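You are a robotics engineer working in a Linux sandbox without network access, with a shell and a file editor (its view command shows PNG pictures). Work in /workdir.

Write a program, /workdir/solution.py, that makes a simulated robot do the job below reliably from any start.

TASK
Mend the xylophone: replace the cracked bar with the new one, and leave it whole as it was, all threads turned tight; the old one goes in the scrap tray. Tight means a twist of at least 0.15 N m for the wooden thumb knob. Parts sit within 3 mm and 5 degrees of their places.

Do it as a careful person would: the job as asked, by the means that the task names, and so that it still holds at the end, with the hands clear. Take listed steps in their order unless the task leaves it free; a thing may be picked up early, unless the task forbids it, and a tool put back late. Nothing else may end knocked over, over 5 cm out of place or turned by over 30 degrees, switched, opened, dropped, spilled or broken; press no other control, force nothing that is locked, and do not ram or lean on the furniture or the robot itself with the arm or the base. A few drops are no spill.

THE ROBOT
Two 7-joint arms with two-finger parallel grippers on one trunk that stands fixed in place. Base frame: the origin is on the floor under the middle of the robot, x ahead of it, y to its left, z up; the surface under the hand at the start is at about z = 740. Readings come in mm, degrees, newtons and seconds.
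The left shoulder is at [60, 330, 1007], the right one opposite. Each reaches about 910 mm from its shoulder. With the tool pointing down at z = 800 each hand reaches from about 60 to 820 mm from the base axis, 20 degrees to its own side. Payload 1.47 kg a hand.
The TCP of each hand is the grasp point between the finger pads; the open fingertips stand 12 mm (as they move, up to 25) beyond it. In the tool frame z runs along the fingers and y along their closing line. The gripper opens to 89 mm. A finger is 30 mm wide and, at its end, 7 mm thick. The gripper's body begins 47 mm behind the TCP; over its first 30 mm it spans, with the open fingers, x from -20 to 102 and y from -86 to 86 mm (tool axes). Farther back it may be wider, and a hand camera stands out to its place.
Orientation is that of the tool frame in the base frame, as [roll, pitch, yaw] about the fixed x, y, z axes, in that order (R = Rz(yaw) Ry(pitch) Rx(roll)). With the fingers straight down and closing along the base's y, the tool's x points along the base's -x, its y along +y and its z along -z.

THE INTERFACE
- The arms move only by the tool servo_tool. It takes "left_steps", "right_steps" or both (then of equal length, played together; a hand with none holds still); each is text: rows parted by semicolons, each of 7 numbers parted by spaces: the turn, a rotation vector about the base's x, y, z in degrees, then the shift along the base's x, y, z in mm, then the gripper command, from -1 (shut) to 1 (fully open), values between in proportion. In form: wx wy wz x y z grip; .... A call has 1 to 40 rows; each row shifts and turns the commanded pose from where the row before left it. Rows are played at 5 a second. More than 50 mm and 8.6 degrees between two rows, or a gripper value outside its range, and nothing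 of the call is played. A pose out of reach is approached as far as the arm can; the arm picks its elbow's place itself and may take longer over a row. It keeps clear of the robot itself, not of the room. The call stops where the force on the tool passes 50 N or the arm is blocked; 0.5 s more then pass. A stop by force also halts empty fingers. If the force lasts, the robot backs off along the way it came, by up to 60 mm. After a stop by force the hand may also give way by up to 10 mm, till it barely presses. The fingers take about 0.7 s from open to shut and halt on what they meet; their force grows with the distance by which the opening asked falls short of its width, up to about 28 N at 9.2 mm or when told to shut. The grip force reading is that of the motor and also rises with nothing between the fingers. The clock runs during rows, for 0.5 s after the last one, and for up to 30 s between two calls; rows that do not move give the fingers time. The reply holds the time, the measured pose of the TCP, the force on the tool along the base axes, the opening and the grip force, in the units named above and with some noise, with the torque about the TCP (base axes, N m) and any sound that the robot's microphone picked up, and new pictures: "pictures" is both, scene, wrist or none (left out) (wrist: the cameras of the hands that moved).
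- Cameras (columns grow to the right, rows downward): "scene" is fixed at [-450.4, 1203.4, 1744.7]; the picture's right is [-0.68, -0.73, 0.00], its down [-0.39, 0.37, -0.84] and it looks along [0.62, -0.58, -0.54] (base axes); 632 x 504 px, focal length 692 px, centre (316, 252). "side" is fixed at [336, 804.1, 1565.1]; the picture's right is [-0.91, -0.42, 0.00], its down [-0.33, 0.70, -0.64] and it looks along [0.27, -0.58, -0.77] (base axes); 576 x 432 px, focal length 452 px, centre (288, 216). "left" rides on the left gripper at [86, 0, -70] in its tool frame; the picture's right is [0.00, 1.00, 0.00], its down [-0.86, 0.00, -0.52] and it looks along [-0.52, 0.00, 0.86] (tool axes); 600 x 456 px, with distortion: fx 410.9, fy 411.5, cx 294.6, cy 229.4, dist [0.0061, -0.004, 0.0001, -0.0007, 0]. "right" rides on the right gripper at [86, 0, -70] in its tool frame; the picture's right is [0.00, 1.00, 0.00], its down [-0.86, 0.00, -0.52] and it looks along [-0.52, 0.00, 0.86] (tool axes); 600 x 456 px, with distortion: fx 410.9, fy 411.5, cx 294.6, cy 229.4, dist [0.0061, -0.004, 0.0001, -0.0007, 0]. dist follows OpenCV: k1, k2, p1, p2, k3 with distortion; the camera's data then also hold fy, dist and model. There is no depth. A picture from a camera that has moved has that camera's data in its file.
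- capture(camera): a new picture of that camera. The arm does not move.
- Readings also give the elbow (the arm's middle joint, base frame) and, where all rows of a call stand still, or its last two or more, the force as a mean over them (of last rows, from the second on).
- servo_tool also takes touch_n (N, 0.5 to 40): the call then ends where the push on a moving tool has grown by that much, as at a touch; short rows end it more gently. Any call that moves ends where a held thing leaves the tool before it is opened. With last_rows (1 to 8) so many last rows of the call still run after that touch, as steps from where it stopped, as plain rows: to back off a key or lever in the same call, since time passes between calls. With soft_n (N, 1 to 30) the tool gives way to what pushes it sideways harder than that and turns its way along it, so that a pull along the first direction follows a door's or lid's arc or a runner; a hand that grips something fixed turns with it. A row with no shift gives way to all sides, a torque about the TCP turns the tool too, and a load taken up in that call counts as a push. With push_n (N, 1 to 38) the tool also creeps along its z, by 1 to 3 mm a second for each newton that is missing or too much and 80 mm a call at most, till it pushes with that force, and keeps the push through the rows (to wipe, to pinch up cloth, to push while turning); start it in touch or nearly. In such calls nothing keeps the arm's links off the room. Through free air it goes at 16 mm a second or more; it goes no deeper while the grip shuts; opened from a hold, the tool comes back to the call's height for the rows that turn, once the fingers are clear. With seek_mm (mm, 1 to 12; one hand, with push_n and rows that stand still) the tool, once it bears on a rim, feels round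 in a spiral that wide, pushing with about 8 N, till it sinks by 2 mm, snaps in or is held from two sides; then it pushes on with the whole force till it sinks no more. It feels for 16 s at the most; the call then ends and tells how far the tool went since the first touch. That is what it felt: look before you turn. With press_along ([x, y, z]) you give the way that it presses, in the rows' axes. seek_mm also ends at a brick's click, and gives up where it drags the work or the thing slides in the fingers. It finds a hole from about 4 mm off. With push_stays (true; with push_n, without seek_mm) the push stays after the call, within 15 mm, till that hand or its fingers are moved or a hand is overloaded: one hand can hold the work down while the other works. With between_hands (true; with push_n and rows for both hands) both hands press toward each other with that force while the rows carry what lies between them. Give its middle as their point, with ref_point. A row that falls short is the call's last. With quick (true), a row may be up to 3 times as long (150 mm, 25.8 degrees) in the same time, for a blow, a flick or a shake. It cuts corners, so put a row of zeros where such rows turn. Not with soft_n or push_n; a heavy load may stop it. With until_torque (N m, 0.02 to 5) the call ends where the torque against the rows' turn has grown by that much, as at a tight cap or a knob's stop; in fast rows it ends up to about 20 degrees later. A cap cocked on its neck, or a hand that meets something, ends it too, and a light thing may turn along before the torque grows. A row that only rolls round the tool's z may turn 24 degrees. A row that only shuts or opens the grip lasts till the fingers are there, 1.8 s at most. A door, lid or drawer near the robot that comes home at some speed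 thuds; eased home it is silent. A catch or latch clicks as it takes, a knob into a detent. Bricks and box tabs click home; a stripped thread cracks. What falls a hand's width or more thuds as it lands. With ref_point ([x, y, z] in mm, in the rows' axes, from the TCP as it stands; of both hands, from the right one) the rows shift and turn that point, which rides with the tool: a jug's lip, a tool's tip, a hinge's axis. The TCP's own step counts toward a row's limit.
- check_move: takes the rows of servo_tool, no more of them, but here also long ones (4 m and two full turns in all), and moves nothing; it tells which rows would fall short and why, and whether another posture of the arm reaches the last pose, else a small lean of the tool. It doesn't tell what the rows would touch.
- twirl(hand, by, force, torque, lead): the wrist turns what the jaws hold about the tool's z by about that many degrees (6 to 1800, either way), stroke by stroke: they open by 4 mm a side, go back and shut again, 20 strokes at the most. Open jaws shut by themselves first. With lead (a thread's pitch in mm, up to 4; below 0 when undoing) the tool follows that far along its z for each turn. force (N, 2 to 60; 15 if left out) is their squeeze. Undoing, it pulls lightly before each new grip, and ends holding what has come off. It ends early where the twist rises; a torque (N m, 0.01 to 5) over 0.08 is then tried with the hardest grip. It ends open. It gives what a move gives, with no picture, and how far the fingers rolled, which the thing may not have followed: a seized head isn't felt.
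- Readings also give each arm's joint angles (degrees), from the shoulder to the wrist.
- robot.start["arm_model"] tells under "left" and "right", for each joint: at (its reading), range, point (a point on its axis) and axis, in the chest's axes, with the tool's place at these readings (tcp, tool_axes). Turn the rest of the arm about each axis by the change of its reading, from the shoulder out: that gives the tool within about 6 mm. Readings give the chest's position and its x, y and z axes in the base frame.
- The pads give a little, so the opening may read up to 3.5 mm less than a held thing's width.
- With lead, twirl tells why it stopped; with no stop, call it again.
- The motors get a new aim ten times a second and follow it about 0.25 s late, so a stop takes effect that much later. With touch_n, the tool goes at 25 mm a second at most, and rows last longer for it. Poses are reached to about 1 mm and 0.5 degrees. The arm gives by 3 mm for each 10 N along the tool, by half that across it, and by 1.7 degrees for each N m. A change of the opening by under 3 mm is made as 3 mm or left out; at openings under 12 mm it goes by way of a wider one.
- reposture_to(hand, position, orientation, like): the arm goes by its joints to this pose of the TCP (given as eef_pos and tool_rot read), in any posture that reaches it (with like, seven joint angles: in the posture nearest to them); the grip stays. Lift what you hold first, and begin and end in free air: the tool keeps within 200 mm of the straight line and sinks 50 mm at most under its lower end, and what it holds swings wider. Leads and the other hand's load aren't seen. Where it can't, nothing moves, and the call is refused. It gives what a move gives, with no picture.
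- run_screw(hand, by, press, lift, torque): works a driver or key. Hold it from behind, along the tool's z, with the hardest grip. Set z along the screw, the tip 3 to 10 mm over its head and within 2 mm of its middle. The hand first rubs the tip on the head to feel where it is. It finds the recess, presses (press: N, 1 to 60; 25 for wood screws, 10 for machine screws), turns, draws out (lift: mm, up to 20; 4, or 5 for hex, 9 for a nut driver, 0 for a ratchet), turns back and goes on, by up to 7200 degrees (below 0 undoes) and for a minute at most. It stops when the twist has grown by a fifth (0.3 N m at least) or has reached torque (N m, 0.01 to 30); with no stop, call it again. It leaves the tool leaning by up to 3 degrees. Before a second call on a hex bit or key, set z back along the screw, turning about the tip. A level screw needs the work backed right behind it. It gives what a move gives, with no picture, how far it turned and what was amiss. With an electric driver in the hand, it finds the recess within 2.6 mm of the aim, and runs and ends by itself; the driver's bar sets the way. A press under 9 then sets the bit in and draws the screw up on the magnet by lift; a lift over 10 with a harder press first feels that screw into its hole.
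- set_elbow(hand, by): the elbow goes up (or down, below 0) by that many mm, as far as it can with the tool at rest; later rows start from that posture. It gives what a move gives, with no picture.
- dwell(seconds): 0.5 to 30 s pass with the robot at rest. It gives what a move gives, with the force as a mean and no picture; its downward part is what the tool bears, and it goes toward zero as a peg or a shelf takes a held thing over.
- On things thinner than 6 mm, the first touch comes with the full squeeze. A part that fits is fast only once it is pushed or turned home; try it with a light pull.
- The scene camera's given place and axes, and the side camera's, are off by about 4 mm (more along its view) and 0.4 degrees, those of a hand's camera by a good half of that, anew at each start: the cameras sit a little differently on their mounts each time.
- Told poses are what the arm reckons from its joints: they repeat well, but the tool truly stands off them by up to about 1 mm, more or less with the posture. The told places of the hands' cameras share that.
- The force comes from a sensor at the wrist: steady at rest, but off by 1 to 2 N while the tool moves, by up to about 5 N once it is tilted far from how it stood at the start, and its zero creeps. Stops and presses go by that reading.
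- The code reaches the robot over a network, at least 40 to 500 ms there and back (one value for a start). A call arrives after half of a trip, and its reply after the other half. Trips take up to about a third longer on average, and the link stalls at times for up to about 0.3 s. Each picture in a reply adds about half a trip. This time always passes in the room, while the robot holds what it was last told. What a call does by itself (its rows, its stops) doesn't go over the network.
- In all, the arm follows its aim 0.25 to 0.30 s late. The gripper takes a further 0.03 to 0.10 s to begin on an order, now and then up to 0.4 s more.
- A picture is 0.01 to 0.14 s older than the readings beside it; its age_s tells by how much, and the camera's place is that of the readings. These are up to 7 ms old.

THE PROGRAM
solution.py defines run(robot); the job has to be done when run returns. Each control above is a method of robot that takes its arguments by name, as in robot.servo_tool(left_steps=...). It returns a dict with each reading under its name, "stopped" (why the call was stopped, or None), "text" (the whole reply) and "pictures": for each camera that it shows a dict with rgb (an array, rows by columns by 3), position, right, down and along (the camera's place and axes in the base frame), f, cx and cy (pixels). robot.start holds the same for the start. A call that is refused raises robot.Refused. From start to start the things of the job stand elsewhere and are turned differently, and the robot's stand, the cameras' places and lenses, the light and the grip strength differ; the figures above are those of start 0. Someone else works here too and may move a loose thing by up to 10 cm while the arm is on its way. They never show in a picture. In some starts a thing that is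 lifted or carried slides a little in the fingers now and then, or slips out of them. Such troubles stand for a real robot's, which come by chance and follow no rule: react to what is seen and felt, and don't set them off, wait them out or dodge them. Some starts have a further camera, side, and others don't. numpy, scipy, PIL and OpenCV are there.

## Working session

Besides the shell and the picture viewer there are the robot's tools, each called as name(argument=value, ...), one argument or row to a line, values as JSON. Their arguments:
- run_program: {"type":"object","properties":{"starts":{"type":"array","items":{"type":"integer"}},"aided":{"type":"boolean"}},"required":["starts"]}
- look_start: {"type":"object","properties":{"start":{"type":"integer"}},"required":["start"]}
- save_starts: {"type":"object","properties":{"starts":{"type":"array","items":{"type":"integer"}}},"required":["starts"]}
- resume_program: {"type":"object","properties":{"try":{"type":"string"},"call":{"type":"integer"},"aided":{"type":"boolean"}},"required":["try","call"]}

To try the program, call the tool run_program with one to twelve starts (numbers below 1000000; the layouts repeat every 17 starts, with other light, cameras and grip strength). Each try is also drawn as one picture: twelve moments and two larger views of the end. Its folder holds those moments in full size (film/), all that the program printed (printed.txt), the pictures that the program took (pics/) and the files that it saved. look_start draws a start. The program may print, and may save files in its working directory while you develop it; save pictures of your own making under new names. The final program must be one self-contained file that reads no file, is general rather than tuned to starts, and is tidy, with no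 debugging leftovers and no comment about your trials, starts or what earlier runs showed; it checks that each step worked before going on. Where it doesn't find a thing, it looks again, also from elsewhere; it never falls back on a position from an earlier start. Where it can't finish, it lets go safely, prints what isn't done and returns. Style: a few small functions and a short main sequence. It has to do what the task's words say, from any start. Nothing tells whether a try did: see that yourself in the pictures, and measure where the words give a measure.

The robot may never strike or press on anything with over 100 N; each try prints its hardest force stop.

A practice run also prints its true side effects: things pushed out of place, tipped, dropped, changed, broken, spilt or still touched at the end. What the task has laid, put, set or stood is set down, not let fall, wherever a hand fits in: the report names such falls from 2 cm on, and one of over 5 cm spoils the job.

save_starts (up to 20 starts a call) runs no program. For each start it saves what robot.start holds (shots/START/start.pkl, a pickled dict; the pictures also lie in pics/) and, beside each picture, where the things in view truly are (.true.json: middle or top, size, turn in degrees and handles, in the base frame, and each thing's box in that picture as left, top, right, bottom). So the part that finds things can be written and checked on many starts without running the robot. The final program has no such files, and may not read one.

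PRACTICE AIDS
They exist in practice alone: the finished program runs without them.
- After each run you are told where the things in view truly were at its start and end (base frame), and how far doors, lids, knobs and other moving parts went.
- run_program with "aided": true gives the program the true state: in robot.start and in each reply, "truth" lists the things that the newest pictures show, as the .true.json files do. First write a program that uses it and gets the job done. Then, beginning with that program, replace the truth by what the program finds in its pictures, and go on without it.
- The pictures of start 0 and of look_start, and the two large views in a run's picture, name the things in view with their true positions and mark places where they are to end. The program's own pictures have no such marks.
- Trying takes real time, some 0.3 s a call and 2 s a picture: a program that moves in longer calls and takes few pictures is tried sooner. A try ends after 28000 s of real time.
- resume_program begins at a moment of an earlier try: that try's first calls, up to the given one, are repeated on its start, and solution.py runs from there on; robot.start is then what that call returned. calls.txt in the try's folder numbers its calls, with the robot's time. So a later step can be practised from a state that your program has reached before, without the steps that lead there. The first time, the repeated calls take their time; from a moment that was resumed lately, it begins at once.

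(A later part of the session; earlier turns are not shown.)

View /workdir/runs/040_start200/film.png

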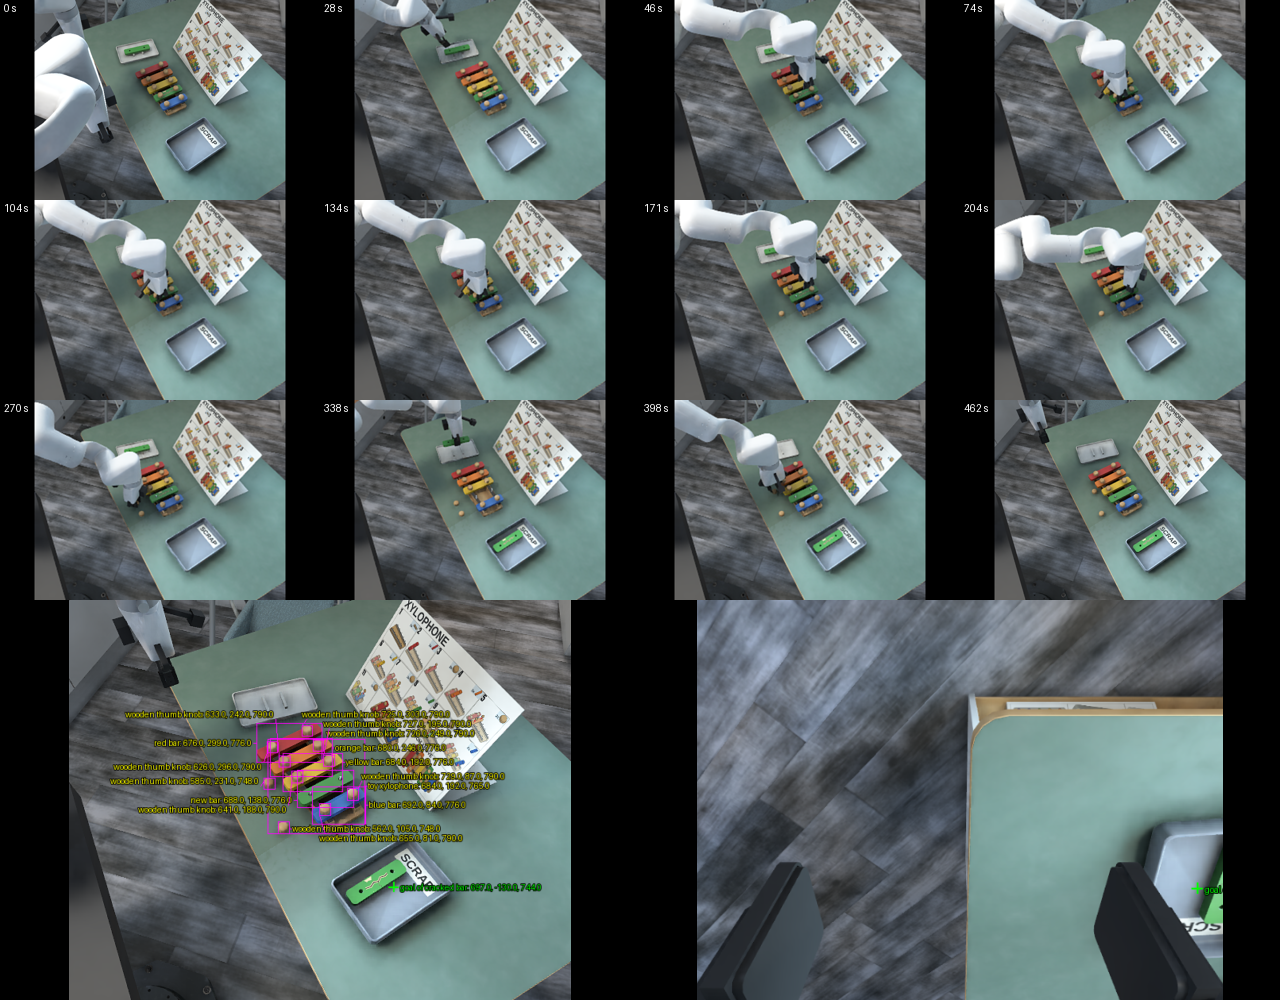

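```bash
cd /workdir && sed -n 1,300p dev/main.py
```

```text
"""Mend the xylophone: undo the two knobs of the cracked green bar, scrap it, fit the new bar,
and screw the knobs tight again.

Lengths are in mm and angles in degrees. A pose is (x, y, z, roll, pitch, yaw) in the base frame.
A bar's own x runs along it. A hand with all angles zero points down, its camera on the far side.
"""
from collections import namedtuple
from contextlib import suppress

import cv2
import numpy as np
from scipy.optimize import least_squares
from scipy.spatial.transform import Rotation

TABLE = 740.0
BAR_WIDTH, BAR_HEIGHT, BAR_PITCH, BAR_LEVEL = 34.0, 12.0, 54.0, TABLE + 36
STUD_X, STUD_TOP = 40.3, 14.0       # from the middle of the green bar
KNOB_WIDTH, KNOB_HEIGHT = 24.5, 17.0
THREAD_PITCH, THREAD_LENGTH = 1.0, 6.0
SEATED, TIGHT = 0.1, 0.18           # N m; the twist of a knob on its seat, and the one asked for with a margin
FINGER = 25.0                       # the nearly shut fingertips stand so far beyond the TCP
KNOB_GRIP = FINGER + 2              # TCP over a knob's foot
STROKE = 288.0                      # one wrist stroke: eight of a knob's ten facets
REACH = 705.0                       # shoulder to the point WRIST behind the TCP, with a margin
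WRIST = 247.0
PLAIN_POSTURE = [-15, -15, 0, 120, 0, 75, -15]
CARRY = BAR_LEVEL + 30              # the underside of a carried thing clears the knobs
OVERHEAD = 27.0                     # the lean that brings the camera right over what the fingers point at
SLANT = 28.0                        # the most that the hand rolls without its body meeting a knob

# A colour is a stretch in the plane (log R/G, log B/G), from glaring to shaded.
COLOURS = {
    "red": [(0.5, -0.02), (1.1, -0.08)],
    "orange": [(0.36, -0.4), (0.62, -0.85)],
    "yellow": [(0.12, -0.55), (0.18, -1.3)],
    "green": [(-0.27, -0.32), (-0.6, -0.68)],
    "blue": [(-0.22, 0.26), (-0.7, 0.62)],
    "wood": [(0.13, -0.24), (0.32, -0.48)],
    "grey": [(-0.08, 0.07), (0.03, -0.02)],
    "table": [(-0.14, -0.12), (-0.2, -0.18)],
}

# Every thing is one or more slabs with round corners, placed along its own y.
Slab = namedtuple("Slab", "colour y length width height corner holes", defaults=[()])
SOUND_BARS = [Slab(colour, slot * BAR_PITCH, length, BAR_WIDTH, BAR_HEIGHT, 8) for colour, slot, length
              in [("red", 3, 172), ("orange", 2, 161), ("yellow", 1, 150), ("blue", -1, 128)]]
GREEN_BAR = [Slab("green", 0, 139, BAR_WIDTH, BAR_HEIGHT, 8)]
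HOLED_BAR = [GREEN_BAR[0]._replace(holes=(-STUD_X, STUD_X))]
FLAT_OR_ON_EDGE = GREEN_BAR + [GREEN_BAR[0]._replace(width=BAR_HEIGHT, corner=2)]
KNOB = [Slab("wood", 0, KNOB_WIDTH, KNOB_WIDTH, 9, KNOB_WIDTH / 2)]
TRAY = [Slab("grey", 0, 210, 150, 25, 12)]


class Unfinished(Exception):
    """A step of the job could not be done."""


# ---------------------------------------------------------------- geometry

def turn(roll=0.0, pitch=0.0, yaw=0.0):
    return Rotation.from_euler("xyz", [roll, pitch, yaw], degrees=True)


def place(pose, points):
    """Points of a thing, in the base frame."""
    return turn(*pose[3:]).apply(points) + pose[:3]


def local(pose, points):
    """Points of the base frame, in a thing's own."""
    return turn(*pose[3:]).inv().apply(np.reshape(points, (-1, 3)) - pose[:3]).reshape(np.shape(points))


def beside(pose, x=0.0, y=0.0, z=0.0):
    return np.array([*place(pose, [x, y, z]), *pose[3:]])


def level(position, z, yaw=0.0, lean=0.0):
    return np.array([position[0], position[1], z, 0, -lean, yaw])


def upright(pose):
    return level(pose, pose[2], pose[5])


def raised(pose, height):
    return pose + [0, 0, height, 0, 0, 0]


def apart(one, other):
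    return np.hypot(*np.subtract(one[:2], other[:2]))


def outside(slab, x, y):
    """Signed distance from a slab's outline."""
    dx = np.abs(x) - slab.length / 2 + slab.corner
    dy = np.abs(y - slab.y) - slab.width / 2 + slab.corner
    return np.hypot(np.maximum(dx, 0), np.maximum(dy, 0)) + np.minimum(np.maximum(dx, dy), 0) - slab.corner


def outline(slab):
    """Points round a slab at its middle height, about 2 mm apart, and their outward normals."""
    a, b = slab.length / 2 - slab.corner, slab.width / 2 - slab.corner
    rows = [(x, y, angle + 90 * quarter) for quarter, (x, y) in enumerate([(a, b), (-a, b), (-a, -b), (a, -b)])
            for angle in range(5, 90, 10)]
    rows += [(x, y, 90 * np.sign(y)) for x in np.arange(1 - a, a, 2) for y in (b, -b)]
    rows += [(x, y, 90 - 90 * np.sign(x)) for y in np.arange(1 - b, b, 2) for x in (a, -a)]
    x, y, angle = np.array(rows).T
    normals = np.stack([np.cos(np.radians(angle)), np.sin(np.radians(angle)), 0 * x], -1)
    return np.stack([x, y + slab.y, 0 * x], -1) + slab.corner * normals, normals


# ---------------------------------------------------------------- seeing

def colour_cast(hues):
    """How far the camera and the light shift all hues, judged by the pale green of the table."""
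    red, blue = hues[..., 0], hues[..., 1]
    table = hues[(np.abs(red + blue + 0.28) < 0.12) & (np.abs(red - blue) < 0.35)]
    return np.median(table, axis=0) - np.float32(COLOURS["table"][0]) if len(table) > red.size / 20 else 0


class View:
    """A picture as (log R/G, log B/G, log G), with its camera. `mount` corrects the told camera pose."""

    def __init__(self, picture, mount=np.zeros(6)):
        logs = np.log(cv2.GaussianBlur(picture["rgb"].astype(np.float32), (0, 0), 0.7) + 12)
        hues = logs[..., [0, 2]] - logs[..., [1]]
        self.image = np.dstack([hues - colour_cast(hues), logs[..., 1]])
        self.axes = np.array([picture["right"], picture["down"], picture["along"]])
        self.position = np.array(picture["position"])
        self.focus = np.array([picture["f"], picture.get("fy", picture["f"])])
        self.centre = np.array([picture["cx"], picture["cy"]])
        self.dist = picture.get("dist", np.zeros(5))
        self.mount = mount

    def pixels(self, points):
        seen = place(self.mount, (points.reshape(-1, 3) - self.position) @ self.axes.T)
        x, y = np.clip(seen[:, :2] / np.maximum(seen[:, 2:], 1e-3), -1.5, 1.5).T
        k1, k2, p1, p2, k3 = self.dist
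        r2 = x * x + y * y
        radial = 1 + r2 * (k1 + r2 * (k2 + r2 * k3))
        bent = np.stack([x * radial + 2 * p1 * x * y + p2 * (r2 + 2 * x * x),
                         y * radial + 2 * p2 * x * y + p1 * (r2 + 2 * y * y)], -1)
        return (bent * self.focus + self.centre).reshape(*points.shape[:-1], 2)

    def sample(self, pixels):
        """The image at a 2-D array of pixels; NaN outside the picture."""
        return cv2.remap(self.image, pixels.astype(np.float32), None, cv2.INTER_LINEAR, borderValue=[np.nan] * 3)

    def hide(self, points):
        """Blank out what lies behind a body with these corners."""
        hull = cv2.convexHull(self.pixels(points).astype(np.int32))
        self.image[cv2.fillConvexPoly(np.zeros(self.image.shape[:2], np.uint8), hull, 1) > 0] = np.nan

    def from_above(self, middle, radius, cell):
        """A square grid of points on the level of `middle`, and what is seen at them."""
        span = int(radius / cell)
        x, y = np.mgrid[-span:span + 1, -span:span + 1] * cell
        points = np.dstack([x, y, 0 * x]) + middle[:3]
        return points, self.sample(self.pixels(points))


def likeness(samples, colour):
    """1 where the colour is met, 0 where it is not, NaN where nothing is seen."""
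    pale, deep = np.array(COLOURS[colour], np.float32)
    share = np.clip((samples[..., :2] - pale) @ (deep - pale) / np.sum((deep - pale) ** 2), 0, 1)
    miss = np.linalg.norm(samples[..., :2] - pale - share[..., None] * (deep - pale), axis=-1)
    return np.clip((0.12 + 0.2 * share * np.linalg.norm(deep - pale) - miss) / 0.06, 0, 1)


def match(view, thing, slabs, middle, radius):
    """The place near `middle` where the picture looks most like these slabs: a pose and a score up to 1."""
    size = max(np.hypot(slab.length / 2, abs(slab.y) + slab.width / 2) for slab in slabs) + 20
    cell = max(2.0, (size + radius) / 100)
    points, seen = view.from_above(level(middle, thing.z), size + radius, cell)
    allowed = (np.linalg.norm(points[..., :2] - middle[:2], axis=-1) <= radius) & thing.possible(points)
    u, v = np.mgrid[-int(size / cell):int(size / cell) + 1, -int(size / cell):int(size / cell) + 1] * cell
    inner = [2 * likeness(seen, slab.colour) - 1 for slab in slabs]
    outer = [2 * likeness(seen, thing.ground) - 1 if thing.ground else -met for met in inner]

    def mean(met, part):
        return np.maximum(cv2.filter2D(np.nan_to_num(met), -1, (part / part.sum()).astype(np.float32)), 0)

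    found = []
    for yaw in thing.yaws:
        c, s = np.cos(np.radians(yaw)), np.sin(np.radians(yaw))
        gaps = [outside(slab, c * u + s * v, c * v - s * u) for slab in slabs]
        score = allowed * np.mean([np.sqrt(mean(within, gap < 0) * mean(around, (gap > cell) & (gap < cell + 10)))
                                   for gap, within, around in zip(gaps, inner, outer)], axis=0)
        at = np.unravel_index(score.argmax(), score.shape)
        found.append((np.array([*points[at], 0, 0, yaw]), score[at]))
    return max(found, key=lambda each: each[1])


def scan(view, pose, points, normals, reach, colour):
    """Seek an edge along each normal: the end of `colour`, or with none a step into the dark.

    Returns the points and normals that have one, its pixels, and its normals in the picture.
    """
    at = view.pixels(place(pose, points))
    along = view.pixels(place(pose, points + np.cross([0, 0, 0.1], normals))) - at
    across = along[:, ::-1] * [1, -1] / (np.linalg.norm(along, axis=1, keepdims=True) + 1e-9)
    scale = np.sum(across * (view.pixels(place(pose, points + normals)) - at), axis=1)
    across *= np.sign(scale)[:, None]
    width = int(np.clip(reach * np.median(np.abs(scale)), 3, 40)) + 4
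    steps = np.arange(-width, width + 1)
    profile = view.sample(at[:, None] + steps[:, None] * across[:, None])
    inner, change = profile[:, :-4], profile[:, 4:] - profile[:, :-4]
    step = np.linalg.norm(change[..., :2], axis=-1) if colour else np.maximum(-change[..., 2], 0)
    gain = np.nan_to_num(step * likeness(inner, colour) if colour else step)
    peak = gain.argmax(axis=1)
    near = np.clip(peak, 2, gain.shape[1] - 3)[:, None] + np.arange(-2, 3)
    weight = np.take_along_axis(step, near, 1) ** 4 + 1e-12
    shift = np.sum(weight * steps[near + 2], axis=1) / weight.sum(axis=1)
    good = (gain.max(axis=1) > 0.1) & (peak == near[:, 2]) & np.isfinite(shift)
    return points[good], normals[good], (at + shift[:, None] * across)[good], across[good]


def edges(view, slabs, pose, reach):
    """Scan the slabs' silhouettes and the rims of their holes."""
    found = []
    for slab in slabs:
        points, normals = outline(slab)
        facing = np.sum((local(pose, view.position) - points) * normals, axis=1) > 0
        points[:, 2] = np.where(facing, -1, 1) * slab.height / 2
        found.append(scan(view, pose, points, normals, reach, slab.colour))
        for x in slab.holes:
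            points, normals = outline(Slab(None, slab.y, 7.5, 7.5, 0, 3.75))
            found.append(scan(view, pose, points + [x, 0, slab.height / 2 - 0.9], -normals, min(reach, 3), None))
    return [np.concatenate(column) for column in zip(*found)]


def fit(views, slabs, pose, freedom, mount_freedom=0.0):
    """Fit the pose, and the camera's mount if it is free, to the edges; freedoms are expected errors.

    Returns the pose, the mount and the support: the edge points met, in the worst view and direction.
    """
    start = np.concatenate([pose, views[0].mount, [0]])
    spread = np.concatenate([freedom, np.broadcast_to(mount_freedom, 6), [0.2]])
    guess = np.zeros(13)

    def misses(guess):
        state = start + guess * spread
        for view, (points, _, pixels, across) in zip(views, seen):
            view.mount = state[6:12]
            yield np.sum((view.pixels(place(state[:6], points)) - pixels) * across, axis=1) + state[12]

    def cost(guess):
        miss = 0.5 * np.concatenate(list(misses(guess))) / noise
        return np.concatenate([miss / np.hypot(1, miss), guess])

    for reach, noise in ((2 * freedom[0], 8), (9, 5), (5, 2.5), (2.5, 1), (1.5, 0.6), (1.5, 0.6)):
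        seen = [edges(view, slabs, (start + guess * spread)[:6], reach) for view in views]
        guess = least_squares(cost, guess, max_nfev=20).x
    support = min(np.sum(normals[np.abs(miss) < 1.5, :2] ** 2, axis=0).min()
                  for miss, (_, normals, _, _) in zip(misses(guess), seen))
    state = start + guess * spread
    return state[:6], state[6:12], support


class Thing:
    """Something to be found: its shape, where it was last seen, and where it cannot be."""

    def __init__(self, name, slabs, z, yaws, least_score, freedom, ground=None):
        self.name, self.slabs, self.z, self.yaws, self.ground = name, slabs, z, yaws, ground
        self.least_score, self.freedom = least_score, freedom
        self.pose, self.far_limit, self.not_near = None, np.inf, []

    def covers(self, points, margin):
        x, y, _ = np.moveaxis(local(upright(self.pose), points), -1, 0)
        return np.min([outside(slab, x, y) for slab in self.slabs], axis=0) < margin

    def possible(self, points):
        taken = [other.covers(points, margin) for other, margin in self.not_near if other.pose is not None]
        return ~np.any([points[..., 0] > self.far_limit, *taken], axis=0)

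    def spot(self, views):
        """A rough pose from pictures of the whole table, or None."""
        pose, score = max((match(view, self, self.slabs, [550, 0], 700) for view in views), key=lambda each: each[1])
        return pose if score > self.least_score else None

    def measure(self, view, near):
        """An exact pose from a close picture, or None."""
        pose, score = match(view, self, self.slabs, near, 130)
        if score < self.least_score:
            return None
        pose, _, support = fit([view], self.slabs, pose, self.freedom)
        return pose if support > 8 else None


class Bar(Thing):
    """A green bar. A fallen one may lie aslant, or stand on its edge; that one is placed only roughly."""

    def __init__(self, name):
        super().__init__(name, GREEN_BAR, TABLE + 25, range(-90, 90, 6), 0.4, [8, 8, 15, 0.3, 3, 4])

    def aslant(self, view, rough):
        """The best of several fits that start from different rolls."""
        starts = [fit([view], HOLED_BAR, rough + [0, 0, 0, roll, 0, 0], self.freedom) for roll in (0, 20, -20, 40, -40)]
        fits = [fit([view], HOLED_BAR, pose, [8, 8, 15, 10, 3, 4]) for pose, _, _ in starts]
```

```bash
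cd /workdir && sed -n 300,600p dev/main.py
```

```text
        fits = [fit([view], HOLED_BAR, pose, [8, 8, 15, 10, 3, 4]) for pose, _, _ in starts]
        return max(starts[:1] + fits, key=lambda each: each[2] - abs(each[0][3]) / 2)

    def measure(self, view, near):
        rough, score = match(view, self, FLAT_OR_ON_EDGE, near, 130)
        if score < self.least_score / 2:
            return None
        pose, _, support = fit([view], self.slabs, rough, self.freedom)
        if support < 27:
            pose, _, support = self.aslant(view, rough)
        if support > 18 and abs(pose[3]) < 60:
            return pose
        return rough + [0, 0, 0, 90, 0, 0] if score > self.least_score else None


# ---------------------------------------------------------------- moving

class Hand:
    """One arm with its gripper and its camera."""

    def __init__(self, robot, side):
        self.robot, self.side, self.reply = robot, side, robot.start
        self.jaws, self.mount = 1.0, np.zeros(6)
        model = robot.start["arm_model"][side]
        self.shoulder = np.add(robot.start["chest position"], model["point"][0])
        self.wrist_sense = -np.sign(np.dot(model["axis"][6], model["tool_axes"][2]))

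    def read(self, name):
        return np.array(self.reply[f"{self.side}_{name}"], float)

    @property
    def pose(self):
        angles = (turn(*self.read("tool_rot")) * turn(roll=180)).as_euler("xyz", degrees=True)
        return np.concatenate([self.read("eef_pos"), angles])

    @property
    def wound(self):
        """How far the wrist is turned from the middle of its range, counted like yaw."""
        return self.wrist_sense * self.read("joint angles")[6]

    def wound_to(self, pose, angle):
        """The pose, with the yaw at which the wrist is wound so far."""
        return np.array([*pose[:5], self.pose[5] - self.wound + angle])

    def swing_to(self, yaw):
        """The turn to that yaw that keeps the wrist in its range."""
        return (yaw - self.pose[5] + self.wound + 180) % 360 - 180 - self.wound

    def shortfall(self, pose):
        return np.linalg.norm(place(pose, [0, 0, WRIST]) - self.shoulder) - REACH

    def within_reach(self, pose):
        inward = np.array([*(self.shoulder - pose[:3])[:2], 0, 0, 0, 0]) / apart(self.shoulder, pose)
        nearer = (pose + step * inward for step in range(0, 900, 3))
        return next((each for each in nearer if self.shortfall(each) < 0), pose)

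    def carrying(self, held, goal):
        """The hand's pose that brings a thing, held at one pose, to another."""
        rotation = turn(*goal[3:]) * turn(*held[3:]).inv() * turn(*self.pose[3:])
        return np.array([*place(goal, local(held, self.pose[:3])), *rotation.as_euler("xyz", degrees=True)])

    @property
    def laden(self):
        return self.jaws == -1 and self.read("opening") > 5

    def holds(self, width):
        return self.laden and abs(self.read("opening") - width) < 3.5

    def look(self, picture=None):
        """The hand camera's view, without the fingers."""
        view = View(picture or self.robot.capture(camera=self.side)["pictures"][self.side], self.mount)
        half = self.read("opening") / 2
        tip = FINGER + 3 - 12 * (half / 44.5) ** 2
        section = [(half - 2, -tip), (half + 10, -tip), (half + 24, 30), (half - 2, 30)]
        for side in (1, -1):
            view.hide(place(self.pose, [(x, side * y, z) for x in (-17, 17) for y, z in section]))
        return view

    def row(self, turning=(0, 0, 0), shift=(0, 0, 0)):
        return [*turning, *shift, self.jaws]

    def jaw_rows(self, opening):
        self.jaws = opening / 44.5 - 1
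        return [self.row()]

    def rise_rows(self, height, pace=25.0):
        count = int(abs(height) / pace) + 1
        return [self.row(shift=(0, 0, height / count))] * count

    def spin_rows(self, angle, pace=23.5, lead=0.0):
        count = int(abs(angle) / pace) + 1
        return [self.row((0, 0, angle / count), (0, 0, lead * angle / 360 / count))] * count

    def play(self, rows, still=1, **limits):
        """Run the rows and then some at rest; False if a touch, a twist or a force ended them early."""
        rows = rows + [self.row()] * still
        for first in range(0, len(rows), 40):
            steps = "; ".join(" ".join(f"{value:.3f}" for value in row) for row in rows[first:first + 40])
            self.reply = self.robot.servo_tool(**{f"{self.side}_steps": steps}, **limits)
            if self.reply["stopped"]:
                if "left the tool" in self.reply["stopped"]:
                    print(f"A part slipped out of the {self.side} hand.")
                return False
        return True

    def open(self, opening):
        self.play(self.jaw_rows(opening), still=0)

    def shut(self):
        self.open(0)

    def go(self, goal, pace=40.0):
        """Move in a straight line."""
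        start = self.pose
        way = np.array([*(goal - start)[:5], self.swing_to(goal[5])])
        count = int(max(np.linalg.norm(way[:3]) / pace, np.linalg.norm(way[3:]) / 7.5)) + 1
        turns = [turn(*(start + way * step / count)[3:]) for step in range(count + 1)]
        self.play([self.row((after * before.inv()).as_rotvec(degrees=True), way[:3] / count)
                   for before, after in zip(turns, turns[1:])])

    def settle(self, goal):
        """Go there, and mend what the arm stands off by; False if it does not get there."""
        for _ in range(3):
            self.go(goal)
            if apart(self.pose, goal) < 0.7:
                break
        return apart(self.pose, goal) < 1.5

    def feel(self, goal):
        """Creep straight to the goal, or till something resists; returns the way that is left."""
        way = goal[:3] - self.pose[:3]
        count = int(np.linalg.norm(way) / 2.5) + 1
        self.play([self.row(shift=way / count)] * count, still=0, touch_n=3)
        return np.linalg.norm(goal[:3] - self.pose[:3])

    def feel_level(self, z):
        """Creep down or up to that height."""
        return self.feel(level(self.pose, z))

    def clear(self, z=TABLE + 120):
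        if self.pose[2] < z - 3:
            self.play(self.rise_rows(z - self.pose[2]))

    def let_go(self, opening=40.0):
        self.open(opening)
        self.clear()

    def hover(self, target, height, lean=0.0):
        """Point the fingers at the target from that far off, and look."""
        goal = self.within_reach(beside(level(target, target[2], target[5], lean), z=height))
        self.clear(min(goal[2], TABLE + 120))
        self.go(goal)
        return self.look()

    def rest(self):
        self.clear()
        self.go(level(self.shoulder + [400, np.sign(self.shoulder[1]) * 100, 0], TABLE + 260, self.pose[5]))

    def unwind(self):
        """Stand aside, and take the plain elbow-up posture that leaves room at every joint."""
        self.rest()
        with suppress(self.robot.Refused):
            self.reply = self.robot.reposture_to(hand=self.side, position=self.pose[:3].tolist(),
                                                 orientation=[180, 0, 0], like=PLAIN_POSTURE)


# ---------------------------------------------------------------- finding

def places_to_look(hand, thing):
    """Where the thing was; then where the fixed cameras see it; then where the hand sees it from high up."""
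    yield thing.pose
    for camera in sorted(set(hand.robot.start["pictures"]) - {"left", "right"}):
        yield thing.spot([View(hand.robot.capture(camera=camera)["pictures"][camera])])
    if hand.jaws > -1:
        hand.open(89)
    for y in np.sign(hand.shoulder[1]) * np.arange(-250, 700, 220):
        hand.clear(TABLE + 320)
        yield thing.spot([hand.hover(level([600, y], TABLE), 340, lean=20)])


def find(hand, thing, height=100.0, lean=0.0):
    """Measure the thing's pose from right above it."""
    if hand.jaws > -1 and abs(hand.read("joint angles")[0]) > 110:
        hand.unwind()
    for near in places_to_look(hand, thing):
        for _ in range(3):
            if near is None:
                break
            last, near = near, thing.measure(hand.hover(near, height, lean), near)
            if near is not None and apart(near, last) < 20:
                thing.pose = near
                return near
    raise Unfinished(f"the {thing.name} was not found")


def calibrate(hand, xylophone):
    """Learn how the hand's camera sits on its mount, from three sides of the xylophone."""
    hand.unwind()
    for _ in range(3):
        middle = find(hand, xylophone, 120)
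        views = [hand.hover(middle + [0, 0, 0, 0, 0, yaw], 110) for yaw in (70, -70, 0)]
        pose, mount, support = fit(views, SOUND_BARS, middle, [8, 8, 0.5, 0.1, 0.1, 4], [3, 3, 4, 0.4, 0.4, 0.4])
        if support > 15:
            xylophone.pose, hand.mount = pose, mount
            return
    raise Unfinished(f"the {hand.side} camera's pictures do not agree")


def free_spot(hand, wish):
    """The point of the bare table nearest to `wish` that has room for a knob and the fingers."""
    hand.open(89)
    points, seen = hand.hover(level(wish, TABLE), 200, lean=20).from_above(level(wish, TABLE), 200, 2.0)
    table = np.nanmedian(seen[70:130, 70:130, :2], axis=(0, 1))
    bare = cv2.medianBlur((np.linalg.norm(seen[..., :2] - table, axis=-1) < 0.1).astype(np.uint8), 5)
    room = 2.0 * cv2.distanceTransform(bare, cv2.DIST_L2, 5)
    cost = np.linalg.norm(points[..., :2] - wish[:2], axis=-1) + 10 * np.maximum(45 - room, 0)
    return points.reshape(-1, 3)[cost.argmin()]


# ---------------------------------------------------------------- bars

def bar_grip(bar, lean=0.0, deeper=0.0):
    """The hand's pose on a bar's middle, with the fingers' lowest corner just over its underside."""
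    tips = place(bar, [0, 0, 1.5 - BAR_HEIGHT / 2 + 15 * np.sin(np.radians(lean)) - deeper])
    angles = (turn(*bar[3:]) * turn(pitch=-lean)).as_euler("xyz", degrees=True)
    return beside(np.array([*tips, *angles]), z=FINGER)


def least_lean(hand, bars):
    """The least lean with which the hand reaches a bar at all these poses."""
    return next((lean for lean in range(0, 30, 2)
                 if all(hand.shortfall(bar_grip(bar, lean)) < 0 for bar in bars)), 30)


def grip_bar(hand, bar, lean=0.0, deeper=0.0):
    """Take hold of a bar and of nothing else; `deeper` lets the fingers sink on till they touch.

    Where they find no room to follow a fallen bar's roll, they take it upright, by feel.
    """
    roll = abs(bar[3])
    hand.open(40 + min(roll, SLANT) / 8)
    if roll < SLANT and hand.settle(bar_grip(bar, lean, -30)) and hand.feel(bar_grip(bar, lean, deeper)) < deeper + 4:
        idle = hand.read("ft_force")[2]
        hand.shut()
        if hand.read("ft_force")[2] - idle > 1.5:       # the closing fingers reach farther, and press
            hand.play(hand.rise_rows(2))
    elif roll > 10:
        return grip_bar(hand, level(bar, TABLE + 50, bar[5]), lean, deeper=45)
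    return hand.laden and hand.read("opening") < BAR_WIDTH + 3


def lift_bar(hand):
    """Raise the gripped bar over the knobs; False if there is none, or it sticks or slips away."""
    flat = hand.holds(BAR_WIDTH) and abs(hand.pose[3]) < 5
    return hand.laden and hand.feel_level(CARRY + FINGER + (3 if flat else 25)) < 5 and hand.laden


def lay_bar(hand, goal, lean=0.0):
    """Carry the held bar on a level and set it down; held on edge, it is tipped so as to come to lie flat."""
    on_edge = hand.read("opening") < BAR_WIDTH - 4
    grip = bar_grip(goal + [0, 0, 0, 35 * on_edge, 0, 0], lean)
    hand.go(raised(grip, hand.pose[2] - grip[2]), pace=25)
    if hand.laden:
        hand.feel_level(grip[2] - 8)
    if hand.laden and on_edge:
        hand.open(BAR_HEIGHT + 5)
        hand.go(beside(hand.pose, z=45), pace=5)


def leave_bar(hand, bar):
    """Let go. Set down or lost, the bar is to be sought under the hand."""
    bar.pose = level(hand.pose, bar.z, hand.pose[5])
    hand.let_go()


def seat_bar(hand, xylophone, offset):
    """Line the held bar's holes up with the studs by eye, and lower it; `offset` is its place in the hand."""
    holes = np.array([[-STUD_X, 0, 0], [STUD_X, 0, 0]])
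    held = beside(hand.pose, *offset)
    for _ in range(5):
        if hand.holds(BAR_WIDTH):
            hand.go(hand.carrying(held, raised(xylophone.pose, CARRY + BAR_HEIGHT / 2 - BAR_LEVEL)), pace=25)
        if not hand.holds(BAR_WIDTH):
            return False
        view = hand.look()
        held, _, support = fit([view], HOLED_BAR, beside(hand.pose, *offset), [4, 1, 4, 0.3, 3, 1])
        slot = xylophone.measure(view, xylophone.pose)
        if slot is None or support < 8:
            return False
        offset, xylophone.pose = local(hand.pose, held[:3]), slot
        miss = np.abs(place(held, holes) - place(slot, holes))[:, :2].max()
        if miss < 0.7:
            break
    return miss < 2 and hand.feel(raised(hand.pose, slot[2] - held[2] - 3)) < 6


# ---------------------------------------------------------------- knobs

def knob_grip(xylophone, x):
    """The hand's pose on the seated knob at x."""
    foot = place(xylophone.pose, [x, 0, BAR_HEIGHT / 2])
```

```bash
cd /workdir && sed -n 600,900p dev/main.py
```

```text
    foot = place(xylophone.pose, [x, 0, BAR_HEIGHT / 2])
    return level(foot, foot[2] + KNOB_GRIP)


def regrip(hand, pose):
    """Open the fingers round the knob, and wind the wrist to that pose."""
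    hand.play(hand.jaw_rows(35) + hand.spin_rows(hand.swing_to(pose[5])))
    hand.go(pose)


def bears_pull(hand, rows, idle):
    """Run the rows, then rise little by little; True as soon as a thread holds against it."""
    for first in (rows, [], [], []):
        hand.play(first + hand.rise_rows(2.5), still=3)
        if hand.read("ft_force")[2] - idle < -1.5:
            return True
    return False


def unscrew(hand, grip):
    """Turn a knob off its stud; True when it ends loose in the fingers."""
    grip = hand.wound_to(grip, -STROKE / 2)
    hand.open(35)
    if not hand.settle(raised(grip, 28)) or hand.feel_level(grip[2]) > 3:
        return False
    for stroke in range(1, 14):
        idle = hand.read("ft_force")[2]
        threaded = bears_pull(hand, hand.jaw_rows(0) + hand.spin_rows(STROKE, lead=THREAD_PITCH), idle)
        if not threaded or not hand.holds(KNOB_WIDTH):
            return hand.holds(KNOB_WIDTH)
        regrip(hand, raised(grip, min(stroke * THREAD_PITCH * STROKE / 360, THREAD_LENGTH)))
    return False


def stand_knob(hand, spot):
    """Carry the held knob to a spot on the table and set it down."""
    hand.clear(CARRY + KNOB_GRIP)
    hand.go(level(spot, hand.pose[2], hand.pose[5]), pace=25)
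    if hand.holds(KNOB_WIDTH):
        hand.feel_level(TABLE + KNOB_GRIP - 2)
    hand.let_go()


def pick_knob(hand, pose):
    """Take a knob off the table, pinching it crosswise first so that it sits on the wrist's axis."""
    grip = level(pose, TABLE + KNOB_GRIP, -90)
    hand.open(40)
    if not hand.settle(raised(grip, 22)) or hand.feel_level(grip[2]) > 3:
        return False
    hand.shut()
    if hand.holds(KNOB_WIDTH):
        hand.play(hand.jaw_rows(35) + hand.spin_rows(90))
        hand.shut()
    return hand.holds(KNOB_WIDTH)


def start_thread(hand, xylophone, x):
    """Press the held knob on the stud at x and give it a first stroke; True once it has caught."""
    for nudge in ((0, 0), (0, 0), (2, 0), (-2, 0), (0, 2), (0, -2)):
        find(hand, xylophone, CARRY + KNOB_GRIP - BAR_LEVEL)
        start = hand.wound_to(beside(knob_grip(xylophone, x), *nudge, THREAD_LENGTH), STROKE / 2)
        if not hand.settle(raised(start, 18)) or not hand.holds(KNOB_WIDTH):
            return False
        idle = hand.read("ft_force")[2]
        hand.feel_level(start[2] - 5)
        stroke = hand.rise_rows(-2) + hand.spin_rows(-STROKE, lead=THREAD_PITCH) + hand.rise_rows(2)
        if bears_pull(hand, stroke, idle):
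            return True
    return False


def tighten(hand):
    """Turn the seated knob on as far as the pads take it; True if it then stands the full twist."""
    regrip(hand, hand.wound_to(hand.pose, 90))
    hand.shut()
    hand.play(hand.spin_rows(-90, pace=3))
    hand.open(35)
    idle = hand.read("torque")[2]
    hand.shut()
    missing = max(TIGHT - (hand.read("torque")[2] - idle), 0.02)
    return not hand.play(hand.spin_rows(-60, pace=3), until_torque=missing) and hand.holds(KNOB_WIDTH)


def screw_down(hand, grip):
    """Run the started knob down its stud to the pose `grip`; True if it is tight, and not before its seat."""
    grip = hand.wound_to(level(hand.pose, grip[2]), STROKE / 2)
    left = THREAD_LENGTH - THREAD_PITCH * STROKE / 360
    for _ in range(14):
        regrip(hand, raised(grip, max(left, 0)))
        hand.shut()
        easy = hand.play(hand.spin_rows(-STROKE, lead=THREAD_PITCH), until_torque=SEATED)
        left -= THREAD_PITCH * hand.swing_to(grip[5]) / 360
        if not easy and tighten(hand):
            return left < 1.5
    return False


# ---------------------------------------------------------------- the job

class Job:
    """The left hand does the work; the right one scraps the cracked bar where it reaches better."""

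    def __init__(self, robot):
        self.robot, self.left, self.right = robot, Hand(robot, "left"), Hand(robot, "right")
        self.xylophone = Thing("xylophone", SOUND_BARS, BAR_LEVEL, range(-40, 41, 4), 0.15, [8, 8, 0.1, 0.05, 0.05, 4])
        self.new, self.old = Bar("new bar"), Bar("cracked bar")
        self.tray = Thing("scrap tray", TRAY, TABLE + 12, range(-90, 90, 6), 0.45, [10, 10, 1, 0.1, 0.1, 5], "table")
        self.knobs = {x: Thing("knob", KNOB, TABLE + 8, [0], 0.6, [4, 4, 0.1, 0.1, 0.1, 0.1])
                      for x in (-STUD_X, STUD_X)}
        self.new.not_near, self.old.not_near = [(self.old, 15)], [(self.new, 15)]
        self.tray.not_near = [(self.new, 70)]
        for x, knob in self.knobs.items():
            knob.not_near = [(self.xylophone, 12), (self.knobs[-x], 5)]
        self.slid = np.zeros(6)

    def survey(self):
        """Find the things, and keep every search clear of the card behind the xylophone."""
        views = [hand.look(self.robot.start["pictures"][hand.side]) for hand in (self.left, self.right)]
        views.append(View(self.robot.start["pictures"]["scene"]))
        self.xylophone.pose = self.xylophone.spot(views)
        self.right.rest()
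        calibrate(self.left, self.xylophone)
        self.old.pose = self.xylophone.pose
        for thing in (self.new, self.old, self.tray, *self.knobs.values()):
            thing.far_limit = self.xylophone.pose[0] + 125
        self.new.pose = self.new.spot(views)
        find(self.left, self.new, lean=OVERHEAD)
        self.tray.pose = self.tray.spot(views)

    def slide(self, shift):
        """Slide the xylophone over the table by its yellow bar."""
        yellow = beside(self.xylophone.pose, y=BAR_PITCH)
        if grip_bar(self.left, yellow, least_lean(self.left, [yellow, yellow + shift])):
            self.left.go(self.left.pose + shift, pace=4)
            self.xylophone.pose = self.xylophone.pose + shift
            self.slid += shift
        self.left.let_go()

    def draw_near(self):
        """Measure the xylophone, and slide it nearer if its far stud is out of reach."""
        for _ in range(4):
            far = beside(find(self.left, self.xylophone), x=STUD_X, z=50)
            if self.left.shortfall(far) < 3:
                return
            self.slide(self.left.within_reach(far) - far)
        raise Unfinished("the xylophone is out of reach")

    def slide_back(self):
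        for _ in range(3):
            if self.slid.any():
                find(self.left, self.xylophone)
                self.slide(-self.slid)

    def take_off_knob(self, x):
        """Unscrew the knob at x and stand it on the table before the xylophone."""
        hand, knob = self.left, self.knobs[x]
        for _ in range(3):
            self.draw_near()
            spot = free_spot(hand, place(self.xylophone.pose, [-130, 0.8 * x, 0]))
            self.draw_near()
            if unscrew(hand, knob_grip(self.xylophone, x)):
                stand_knob(hand, spot)
                knob.pose = level(spot, knob.z)
                find(hand, knob)
                return
            hand.let_go(35)
        raise Unfinished("a knob of the cracked bar does not come off")

    def on_studs(self, bar):
        return (np.abs(bar - self.xylophone.pose) < [4, 3, 7, 10, 7, 4]).all()

    def scrap_place(self, hand):
        """Where this hand lays the cracked bar: in the tray's middle, or as far toward itself as there is room."""
        middle = level(self.tray.pose, TABLE + 10, self.tray.pose[5])
        if hand.shortfall(bar_grip(middle)) < 0:
            return middle
        return beside(middle, *np.sign(local(middle, hand.shoulder)) * [18, 25, 0])

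    def scrapping_hand(self):
        """The hand that reaches both the cracked bar and the tray with the least lean, made ready."""
        self.old.pose = find(self.left, self.xylophone)
        if self.tray.pose is not None:
            left, right = (least_lean(hand, [self.old.pose, self.scrap_place(hand)])
                           for hand in (self.left, self.right))
            if left <= right:
                return self.left
        self.left.rest()
        calibrate(self.right, self.xylophone)
        return self.right

    def scrap_old_bar(self):
        hand, old = self.scrapping_hand(), self.old
        for _ in range(7):
            hand.open(89)
            find(hand, self.tray, 220, lean=20)
            pose, deeper = find(hand, old, lean=OVERHEAD), 5
            if self.tray.covers(place(pose, outline(*GREEN_BAR)[0]), -2).all():
                return self.right.rest()
            if self.on_studs(pose):
                pose, deeper = self.xylophone.pose, 0
            goal = self.scrap_place(hand)
            lean = least_lean(hand, [pose if abs(pose[3]) < SLANT else upright(pose), goal])
            if grip_bar(hand, pose, lean, deeper) and lift_bar(hand):
                lay_bar(hand, goal, lean)
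            leave_bar(hand, old)
        raise Unfinished("the cracked bar does not get into the tray")

    def fit_new_bar(self):
        """Put the new bar on the studs; if it is held badly, it goes back to its place and is taken anew."""
        hand, new, home = self.left, self.new, self.new.pose
        for _ in range(7):
            self.draw_near()
            pose = find(hand, new, lean=OVERHEAD)
            if self.on_studs(pose):
                return
            if grip_bar(hand, pose, deeper=5):
                offset = local(hand.pose, pose[:3])
                if lift_bar(hand) and not seat_bar(hand, self.xylophone, offset) and lift_bar(hand):
                    lay_bar(hand, home)
            leave_bar(hand, new)
        raise Unfinished("the new bar does not go onto its studs")

    def put_on_knob(self, x):
        """Screw the knob of the stud at x on again, tight."""
        hand, knob = self.left, self.knobs[x]
        for _ in range(5):
            self.draw_near()
            if pick_knob(hand, find(hand, knob)) and start_thread(hand, self.xylophone, x):
                knob.pose = None
                tight = screw_down(hand, knob_grip(self.xylophone, x))
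                hand.let_go(35)
                if tight:
                    return
                self.take_off_knob(x)
            elif hand.holds(KNOB_WIDTH):
                stand_knob(hand, knob.pose)
            else:
                hand.let_go()
        raise Unfinished("a knob does not go onto its stud")

    def withdraw(self):
        """Set down whatever is still held, and take the hands clear."""
        for hand in (self.left, self.right):
            if hand.jaws == -1:
                hand.feel_level(TABLE + FINGER)
                hand.open(hand.read("opening") + 6)
            hand.rest()


def run(robot):
    job = Job(robot)
    steps = [("finding the parts", job.survey),
             ("taking the near knob off", lambda: job.take_off_knob(-STUD_X)),
             ("taking the far knob off", lambda: job.take_off_knob(STUD_X)),
             ("scrapping the cracked bar", job.scrap_old_bar),
             ("fitting the new bar", job.fit_new_bar),
             ("screwing the far knob tight", lambda: job.put_on_knob(STUD_X)),
             ("screwing the near knob tight", lambda: job.put_on_knob(-STUD_X)),
             ("putting the xylophone back in its place", job.slide_back)]
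    try:
        while steps:
            steps[0][1]()
            steps.pop(0)
        print("The xylophone is mended.")
    except (Unfinished, robot.Refused) as trouble:
        print(f"Stopped: {trouble}. Not done: {', '.join(name for name, _ in steps)}.")
    job.withdraw()
```

```bash
cd /workdir && ls runs/040_start200 runs/040_start205; cat runs/040_start200/printed.txt; sed -n 150,230p runs/040_start200/calls.txt | cut -c1-220; ls runs/040_start200/pics | tail -50
```

```text
runs/040_start200:
calls.txt
film
film.png
pics
printed.txt
solution.py

runs/040_start205:
calls.txt
film
film.png
pics
printed.txt
solution.py
Stopped: the knob was not found. Not done: screwing the far knob tight, screwing the near knob tight, putting the xylophone back in its place.
150 348.3 s servo_tool
151 349.4 s servo_tool
152 350.8 s servo_tool
153 351.9 s servo_tool
154 351.9 s capture
155 354.3 s servo_tool
156 354.4 s capture
157 355.9 s servo_tool
158 357.5 s servo_tool
159 357.6 s capture
160 359.9 s servo_tool
161 360.0 s capture
162 360.9 s servo_tool
163 364.4 s servo_tool
164 366.8 s servo_tool
165 368.0 s servo_tool
166 369.3 s servo_tool
167 370.9 s servo_tool
168 374.3 s servo_tool
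169 374.4 s capture
170 376.8 s servo_tool
171 376.8 s capture
172 378.2 s servo_tool
173 378.3 s capture
174 379.2 s servo_tool
175 382.7 s servo_tool
176 383.9 s servo_tool
177 385.0 s servo_tool
178 385.8 s servo_tool
179 387.4 s servo_tool
180 391.0 s servo_tool
181 391.1 s capture
182 393.4 s servo_tool
183 393.5 s capture
184 394.5 s servo_tool
185 397.9 s servo_tool
186 398.9 s servo_tool
187 400.0 s servo_tool
188 400.8 s servo_tool
189 402.4 s servo_tool
190 405.8 s servo_tool
191 405.9 s capture
192 408.1 s servo_tool
193 408.1 s capture
194 409.1 s servo_tool
195 412.3 s servo_tool
196 413.3 s servo_tool
197 415.0 s servo_tool
198 415.8 s servo_tool
199 418.1 s servo_tool
200 421.5 s servo_tool
201 421.6 s capture
202 423.8 s servo_tool
203 423.9 s capture
204 424.1 s capture
205 426.0 s servo_tool
206 426.1 s capture
207 426.3 s capture
208 427.6 s servo_tool
209 430.1 s servo_tool
210 434.4 s servo_tool
211 434.5 s capture
212 436.4 s servo_tool
213 436.5 s capture
214 439.3 s servo_tool
215 439.4 s capture
216 442.1 s servo_tool
217 443.5 s servo_tool
218 443.6 s capture
219 445.6 s servo_tool
220 445.7 s capture
221 448.4 s servo_tool
222 450.4 s servo_tool
223 450.5 s capture
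224 453.2 s servo_tool
225 453.3 s capture
226 456.1 s servo_tool
227 459.2 s servo_tool
228 459.3 s capture
229 461.4 s servo_tool
230 462.4 s servo_tool
182_left.json
182_left.png
187_left.json
187_left.png
189_left.json
189_left.png
193_left.json
193_left.png
195_left.json
195_left.png
203_left.json
203_left.png
206_left.json
206_left.png
208_left.json
208_left.png
216_left.json
216_left.png
218_left.json
218_left.png
227_left.json
227_left.png
229_left.json
229_left.png
238_left.json
238_left.png
240_left.json
240_left.png
241_scene.json
241_scene.png
243_left.json
243_left.png
244_side.json
244_side.png
248_left.json
248_left.png
250_left.json
250_left.png
252_left.json
252_left.png
255_left.json
255_left.png
257_left.json
257_left.png
261_left.json
261_left.png
263_left.json
263_left.png
266_left.json
266_left.png
```

```bash
cd /workdir && cat runs/040_start205/printed.txt; sed -n 160,240p runs/040_start205/calls.txt | cut -c1-220; ls runs/040_start205/pics | tail -50; cat dev/e_thread.py; cat dev/build.sh; cat dev/mont.py
```

```text
Stopped: a knob does not go onto its stud. Not done: screwing the far knob tight, screwing the near knob tight, putting the xylophone back in its place.
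160 397.2 s capture
161 402.4 s servo_tool
162 403.6 s servo_tool
163 405.2 s servo_tool
164 406.4 s servo_tool
165 406.7 s capture
166 409.2 s servo_tool
167 409.5 s capture
168 411.2 s servo_tool
169 413.0 s servo_tool
170 413.3 s capture
171 415.9 s servo_tool
172 416.1 s capture
173 417.3 s servo_tool
174 420.7 s servo_tool
175 423.3 s servo_tool
176 424.7 s servo_tool
177 426.1 s servo_tool
178 427.9 s servo_tool
179 431.3 s servo_tool
180 431.6 s capture
181 434.1 s servo_tool
182 434.3 s capture
183 435.9 s servo_tool
184 436.2 s capture
185 437.4 s servo_tool
186 441.0 s servo_tool
187 442.2 s servo_tool
188 443.4 s servo_tool
189 445.0 s servo_tool
190 446.0 s servo_tool
191 448.3 s servo_tool
192 451.7 s servo_tool
193 452.0 s capture
194 454.6 s servo_tool
195 454.9 s capture
196 456.1 s servo_tool
197 459.5 s servo_tool
198 460.6 s servo_tool
199 461.9 s servo_tool
200 463.5 s servo_tool
201 464.5 s servo_tool
202 466.3 s servo_tool
203 469.9 s servo_tool
204 470.2 s capture
205 471.8 s servo_tool
206 473.2 s servo_tool
207 476.8 s servo_tool
208 477.9 s servo_tool
209 479.5 s servo_tool
210 480.7 s servo_tool
211 482.3 s servo_tool
212 483.7 s servo_tool
213 484.0 s capture
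214 486.4 s servo_tool
215 486.6 s capture
216 487.9 s servo_tool
217 491.3 s servo_tool
218 492.4 s servo_tool
219 494.5 s servo_tool
220 495.5 s servo_tool
221 497.9 s servo_tool
222 501.5 s servo_tool
223 501.8 s capture
224 504.3 s servo_tool
225 504.6 s capture
226 505.8 s servo_tool
227 509.4 s servo_tool
228 510.6 s servo_tool
229 512.6 s servo_tool
230 513.7 s servo_tool
231 516.0 s servo_tool
232 519.1 s servo_tool
233 520.3 s servo_tool
152_right.json
152_right.png
154_right.json
154_right.png
156_right.json
156_right.png
159_right.json
159_right.png
161_right.json
161_right.png
176_right.json
176_right.png
178_right.json
178_right.png
182_left.json
182_left.png
185_left.json
185_left.png
193_left.json
193_left.png
196_left.json
196_left.png
201_left.json
201_left.png
203_left.json
203_left.png
206_left.json
206_left.png
208_left.json
208_left.png
217_left.json
217_left.png
219_left.json
219_left.png
221_left.json
221_left.png
231_left.json
231_left.png
233_left.json
233_left.png
243_left.json
243_left.png
252_left.json
252_left.png
254_left.json
254_left.png
263_left.json
263_left.png
265_left.json
265_left.png

def run(robot):
    robot = _Proxy(robot); job = Job(robot); h = job.left
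    h.jaws = -1; h.mount = np.array([-1.8, -0.7, 3.8, 0, -0.1, 0]); job.xylophone.pose = np.array([640.4, 57.7, 775.8, 0, 0, -0.3])
    ok = start_thread(h, job.xylophone, -STUD_X)
    if ok:
        print('tight', screw_down(h, knob_grip(job.xylophone, -STUD_X))); h.let_go(35)
    job.withdraw()
cd /workdir; cat dev/main.py dev/harness.py $1 > solution.py; python3 -c "import ast;ast.parse(open('solution.py').read())"
import sys, cv2, numpy as np, pickle
out=sys.argv[1]; cols=int(sys.argv[2]); scale=float(sys.argv[3]); rot=int(sys.argv[4])
ims=[]
for f in sys.argv[5:]:
    im = pickle.load(open(f,'rb'))['pic']['rgb'][:,:,::-1].copy() if f.endswith('.pkl') else cv2.imread(f)
    if rot: im=im[::-1,::-1].copy()
    im=cv2.resize(im,(int(600*scale),int(456*scale)),interpolation=cv2.INTER_CUBIC if scale>1 else cv2.INTER_AREA)
    cv2.putText(im,'/'.join(f.split('/')[-3:]).replace('pics/','').replace('runs/',''),(5,18),0,0.55,(0,0,255),2)
    ims.append(im)
while len(ims)%cols: ims.append(np.zeros_like(ims[0]))
cv2.imwrite(out,np.vstack([np.hstack(ims[r:r+cols]) for r in range(0,len(ims),cols)]))
```

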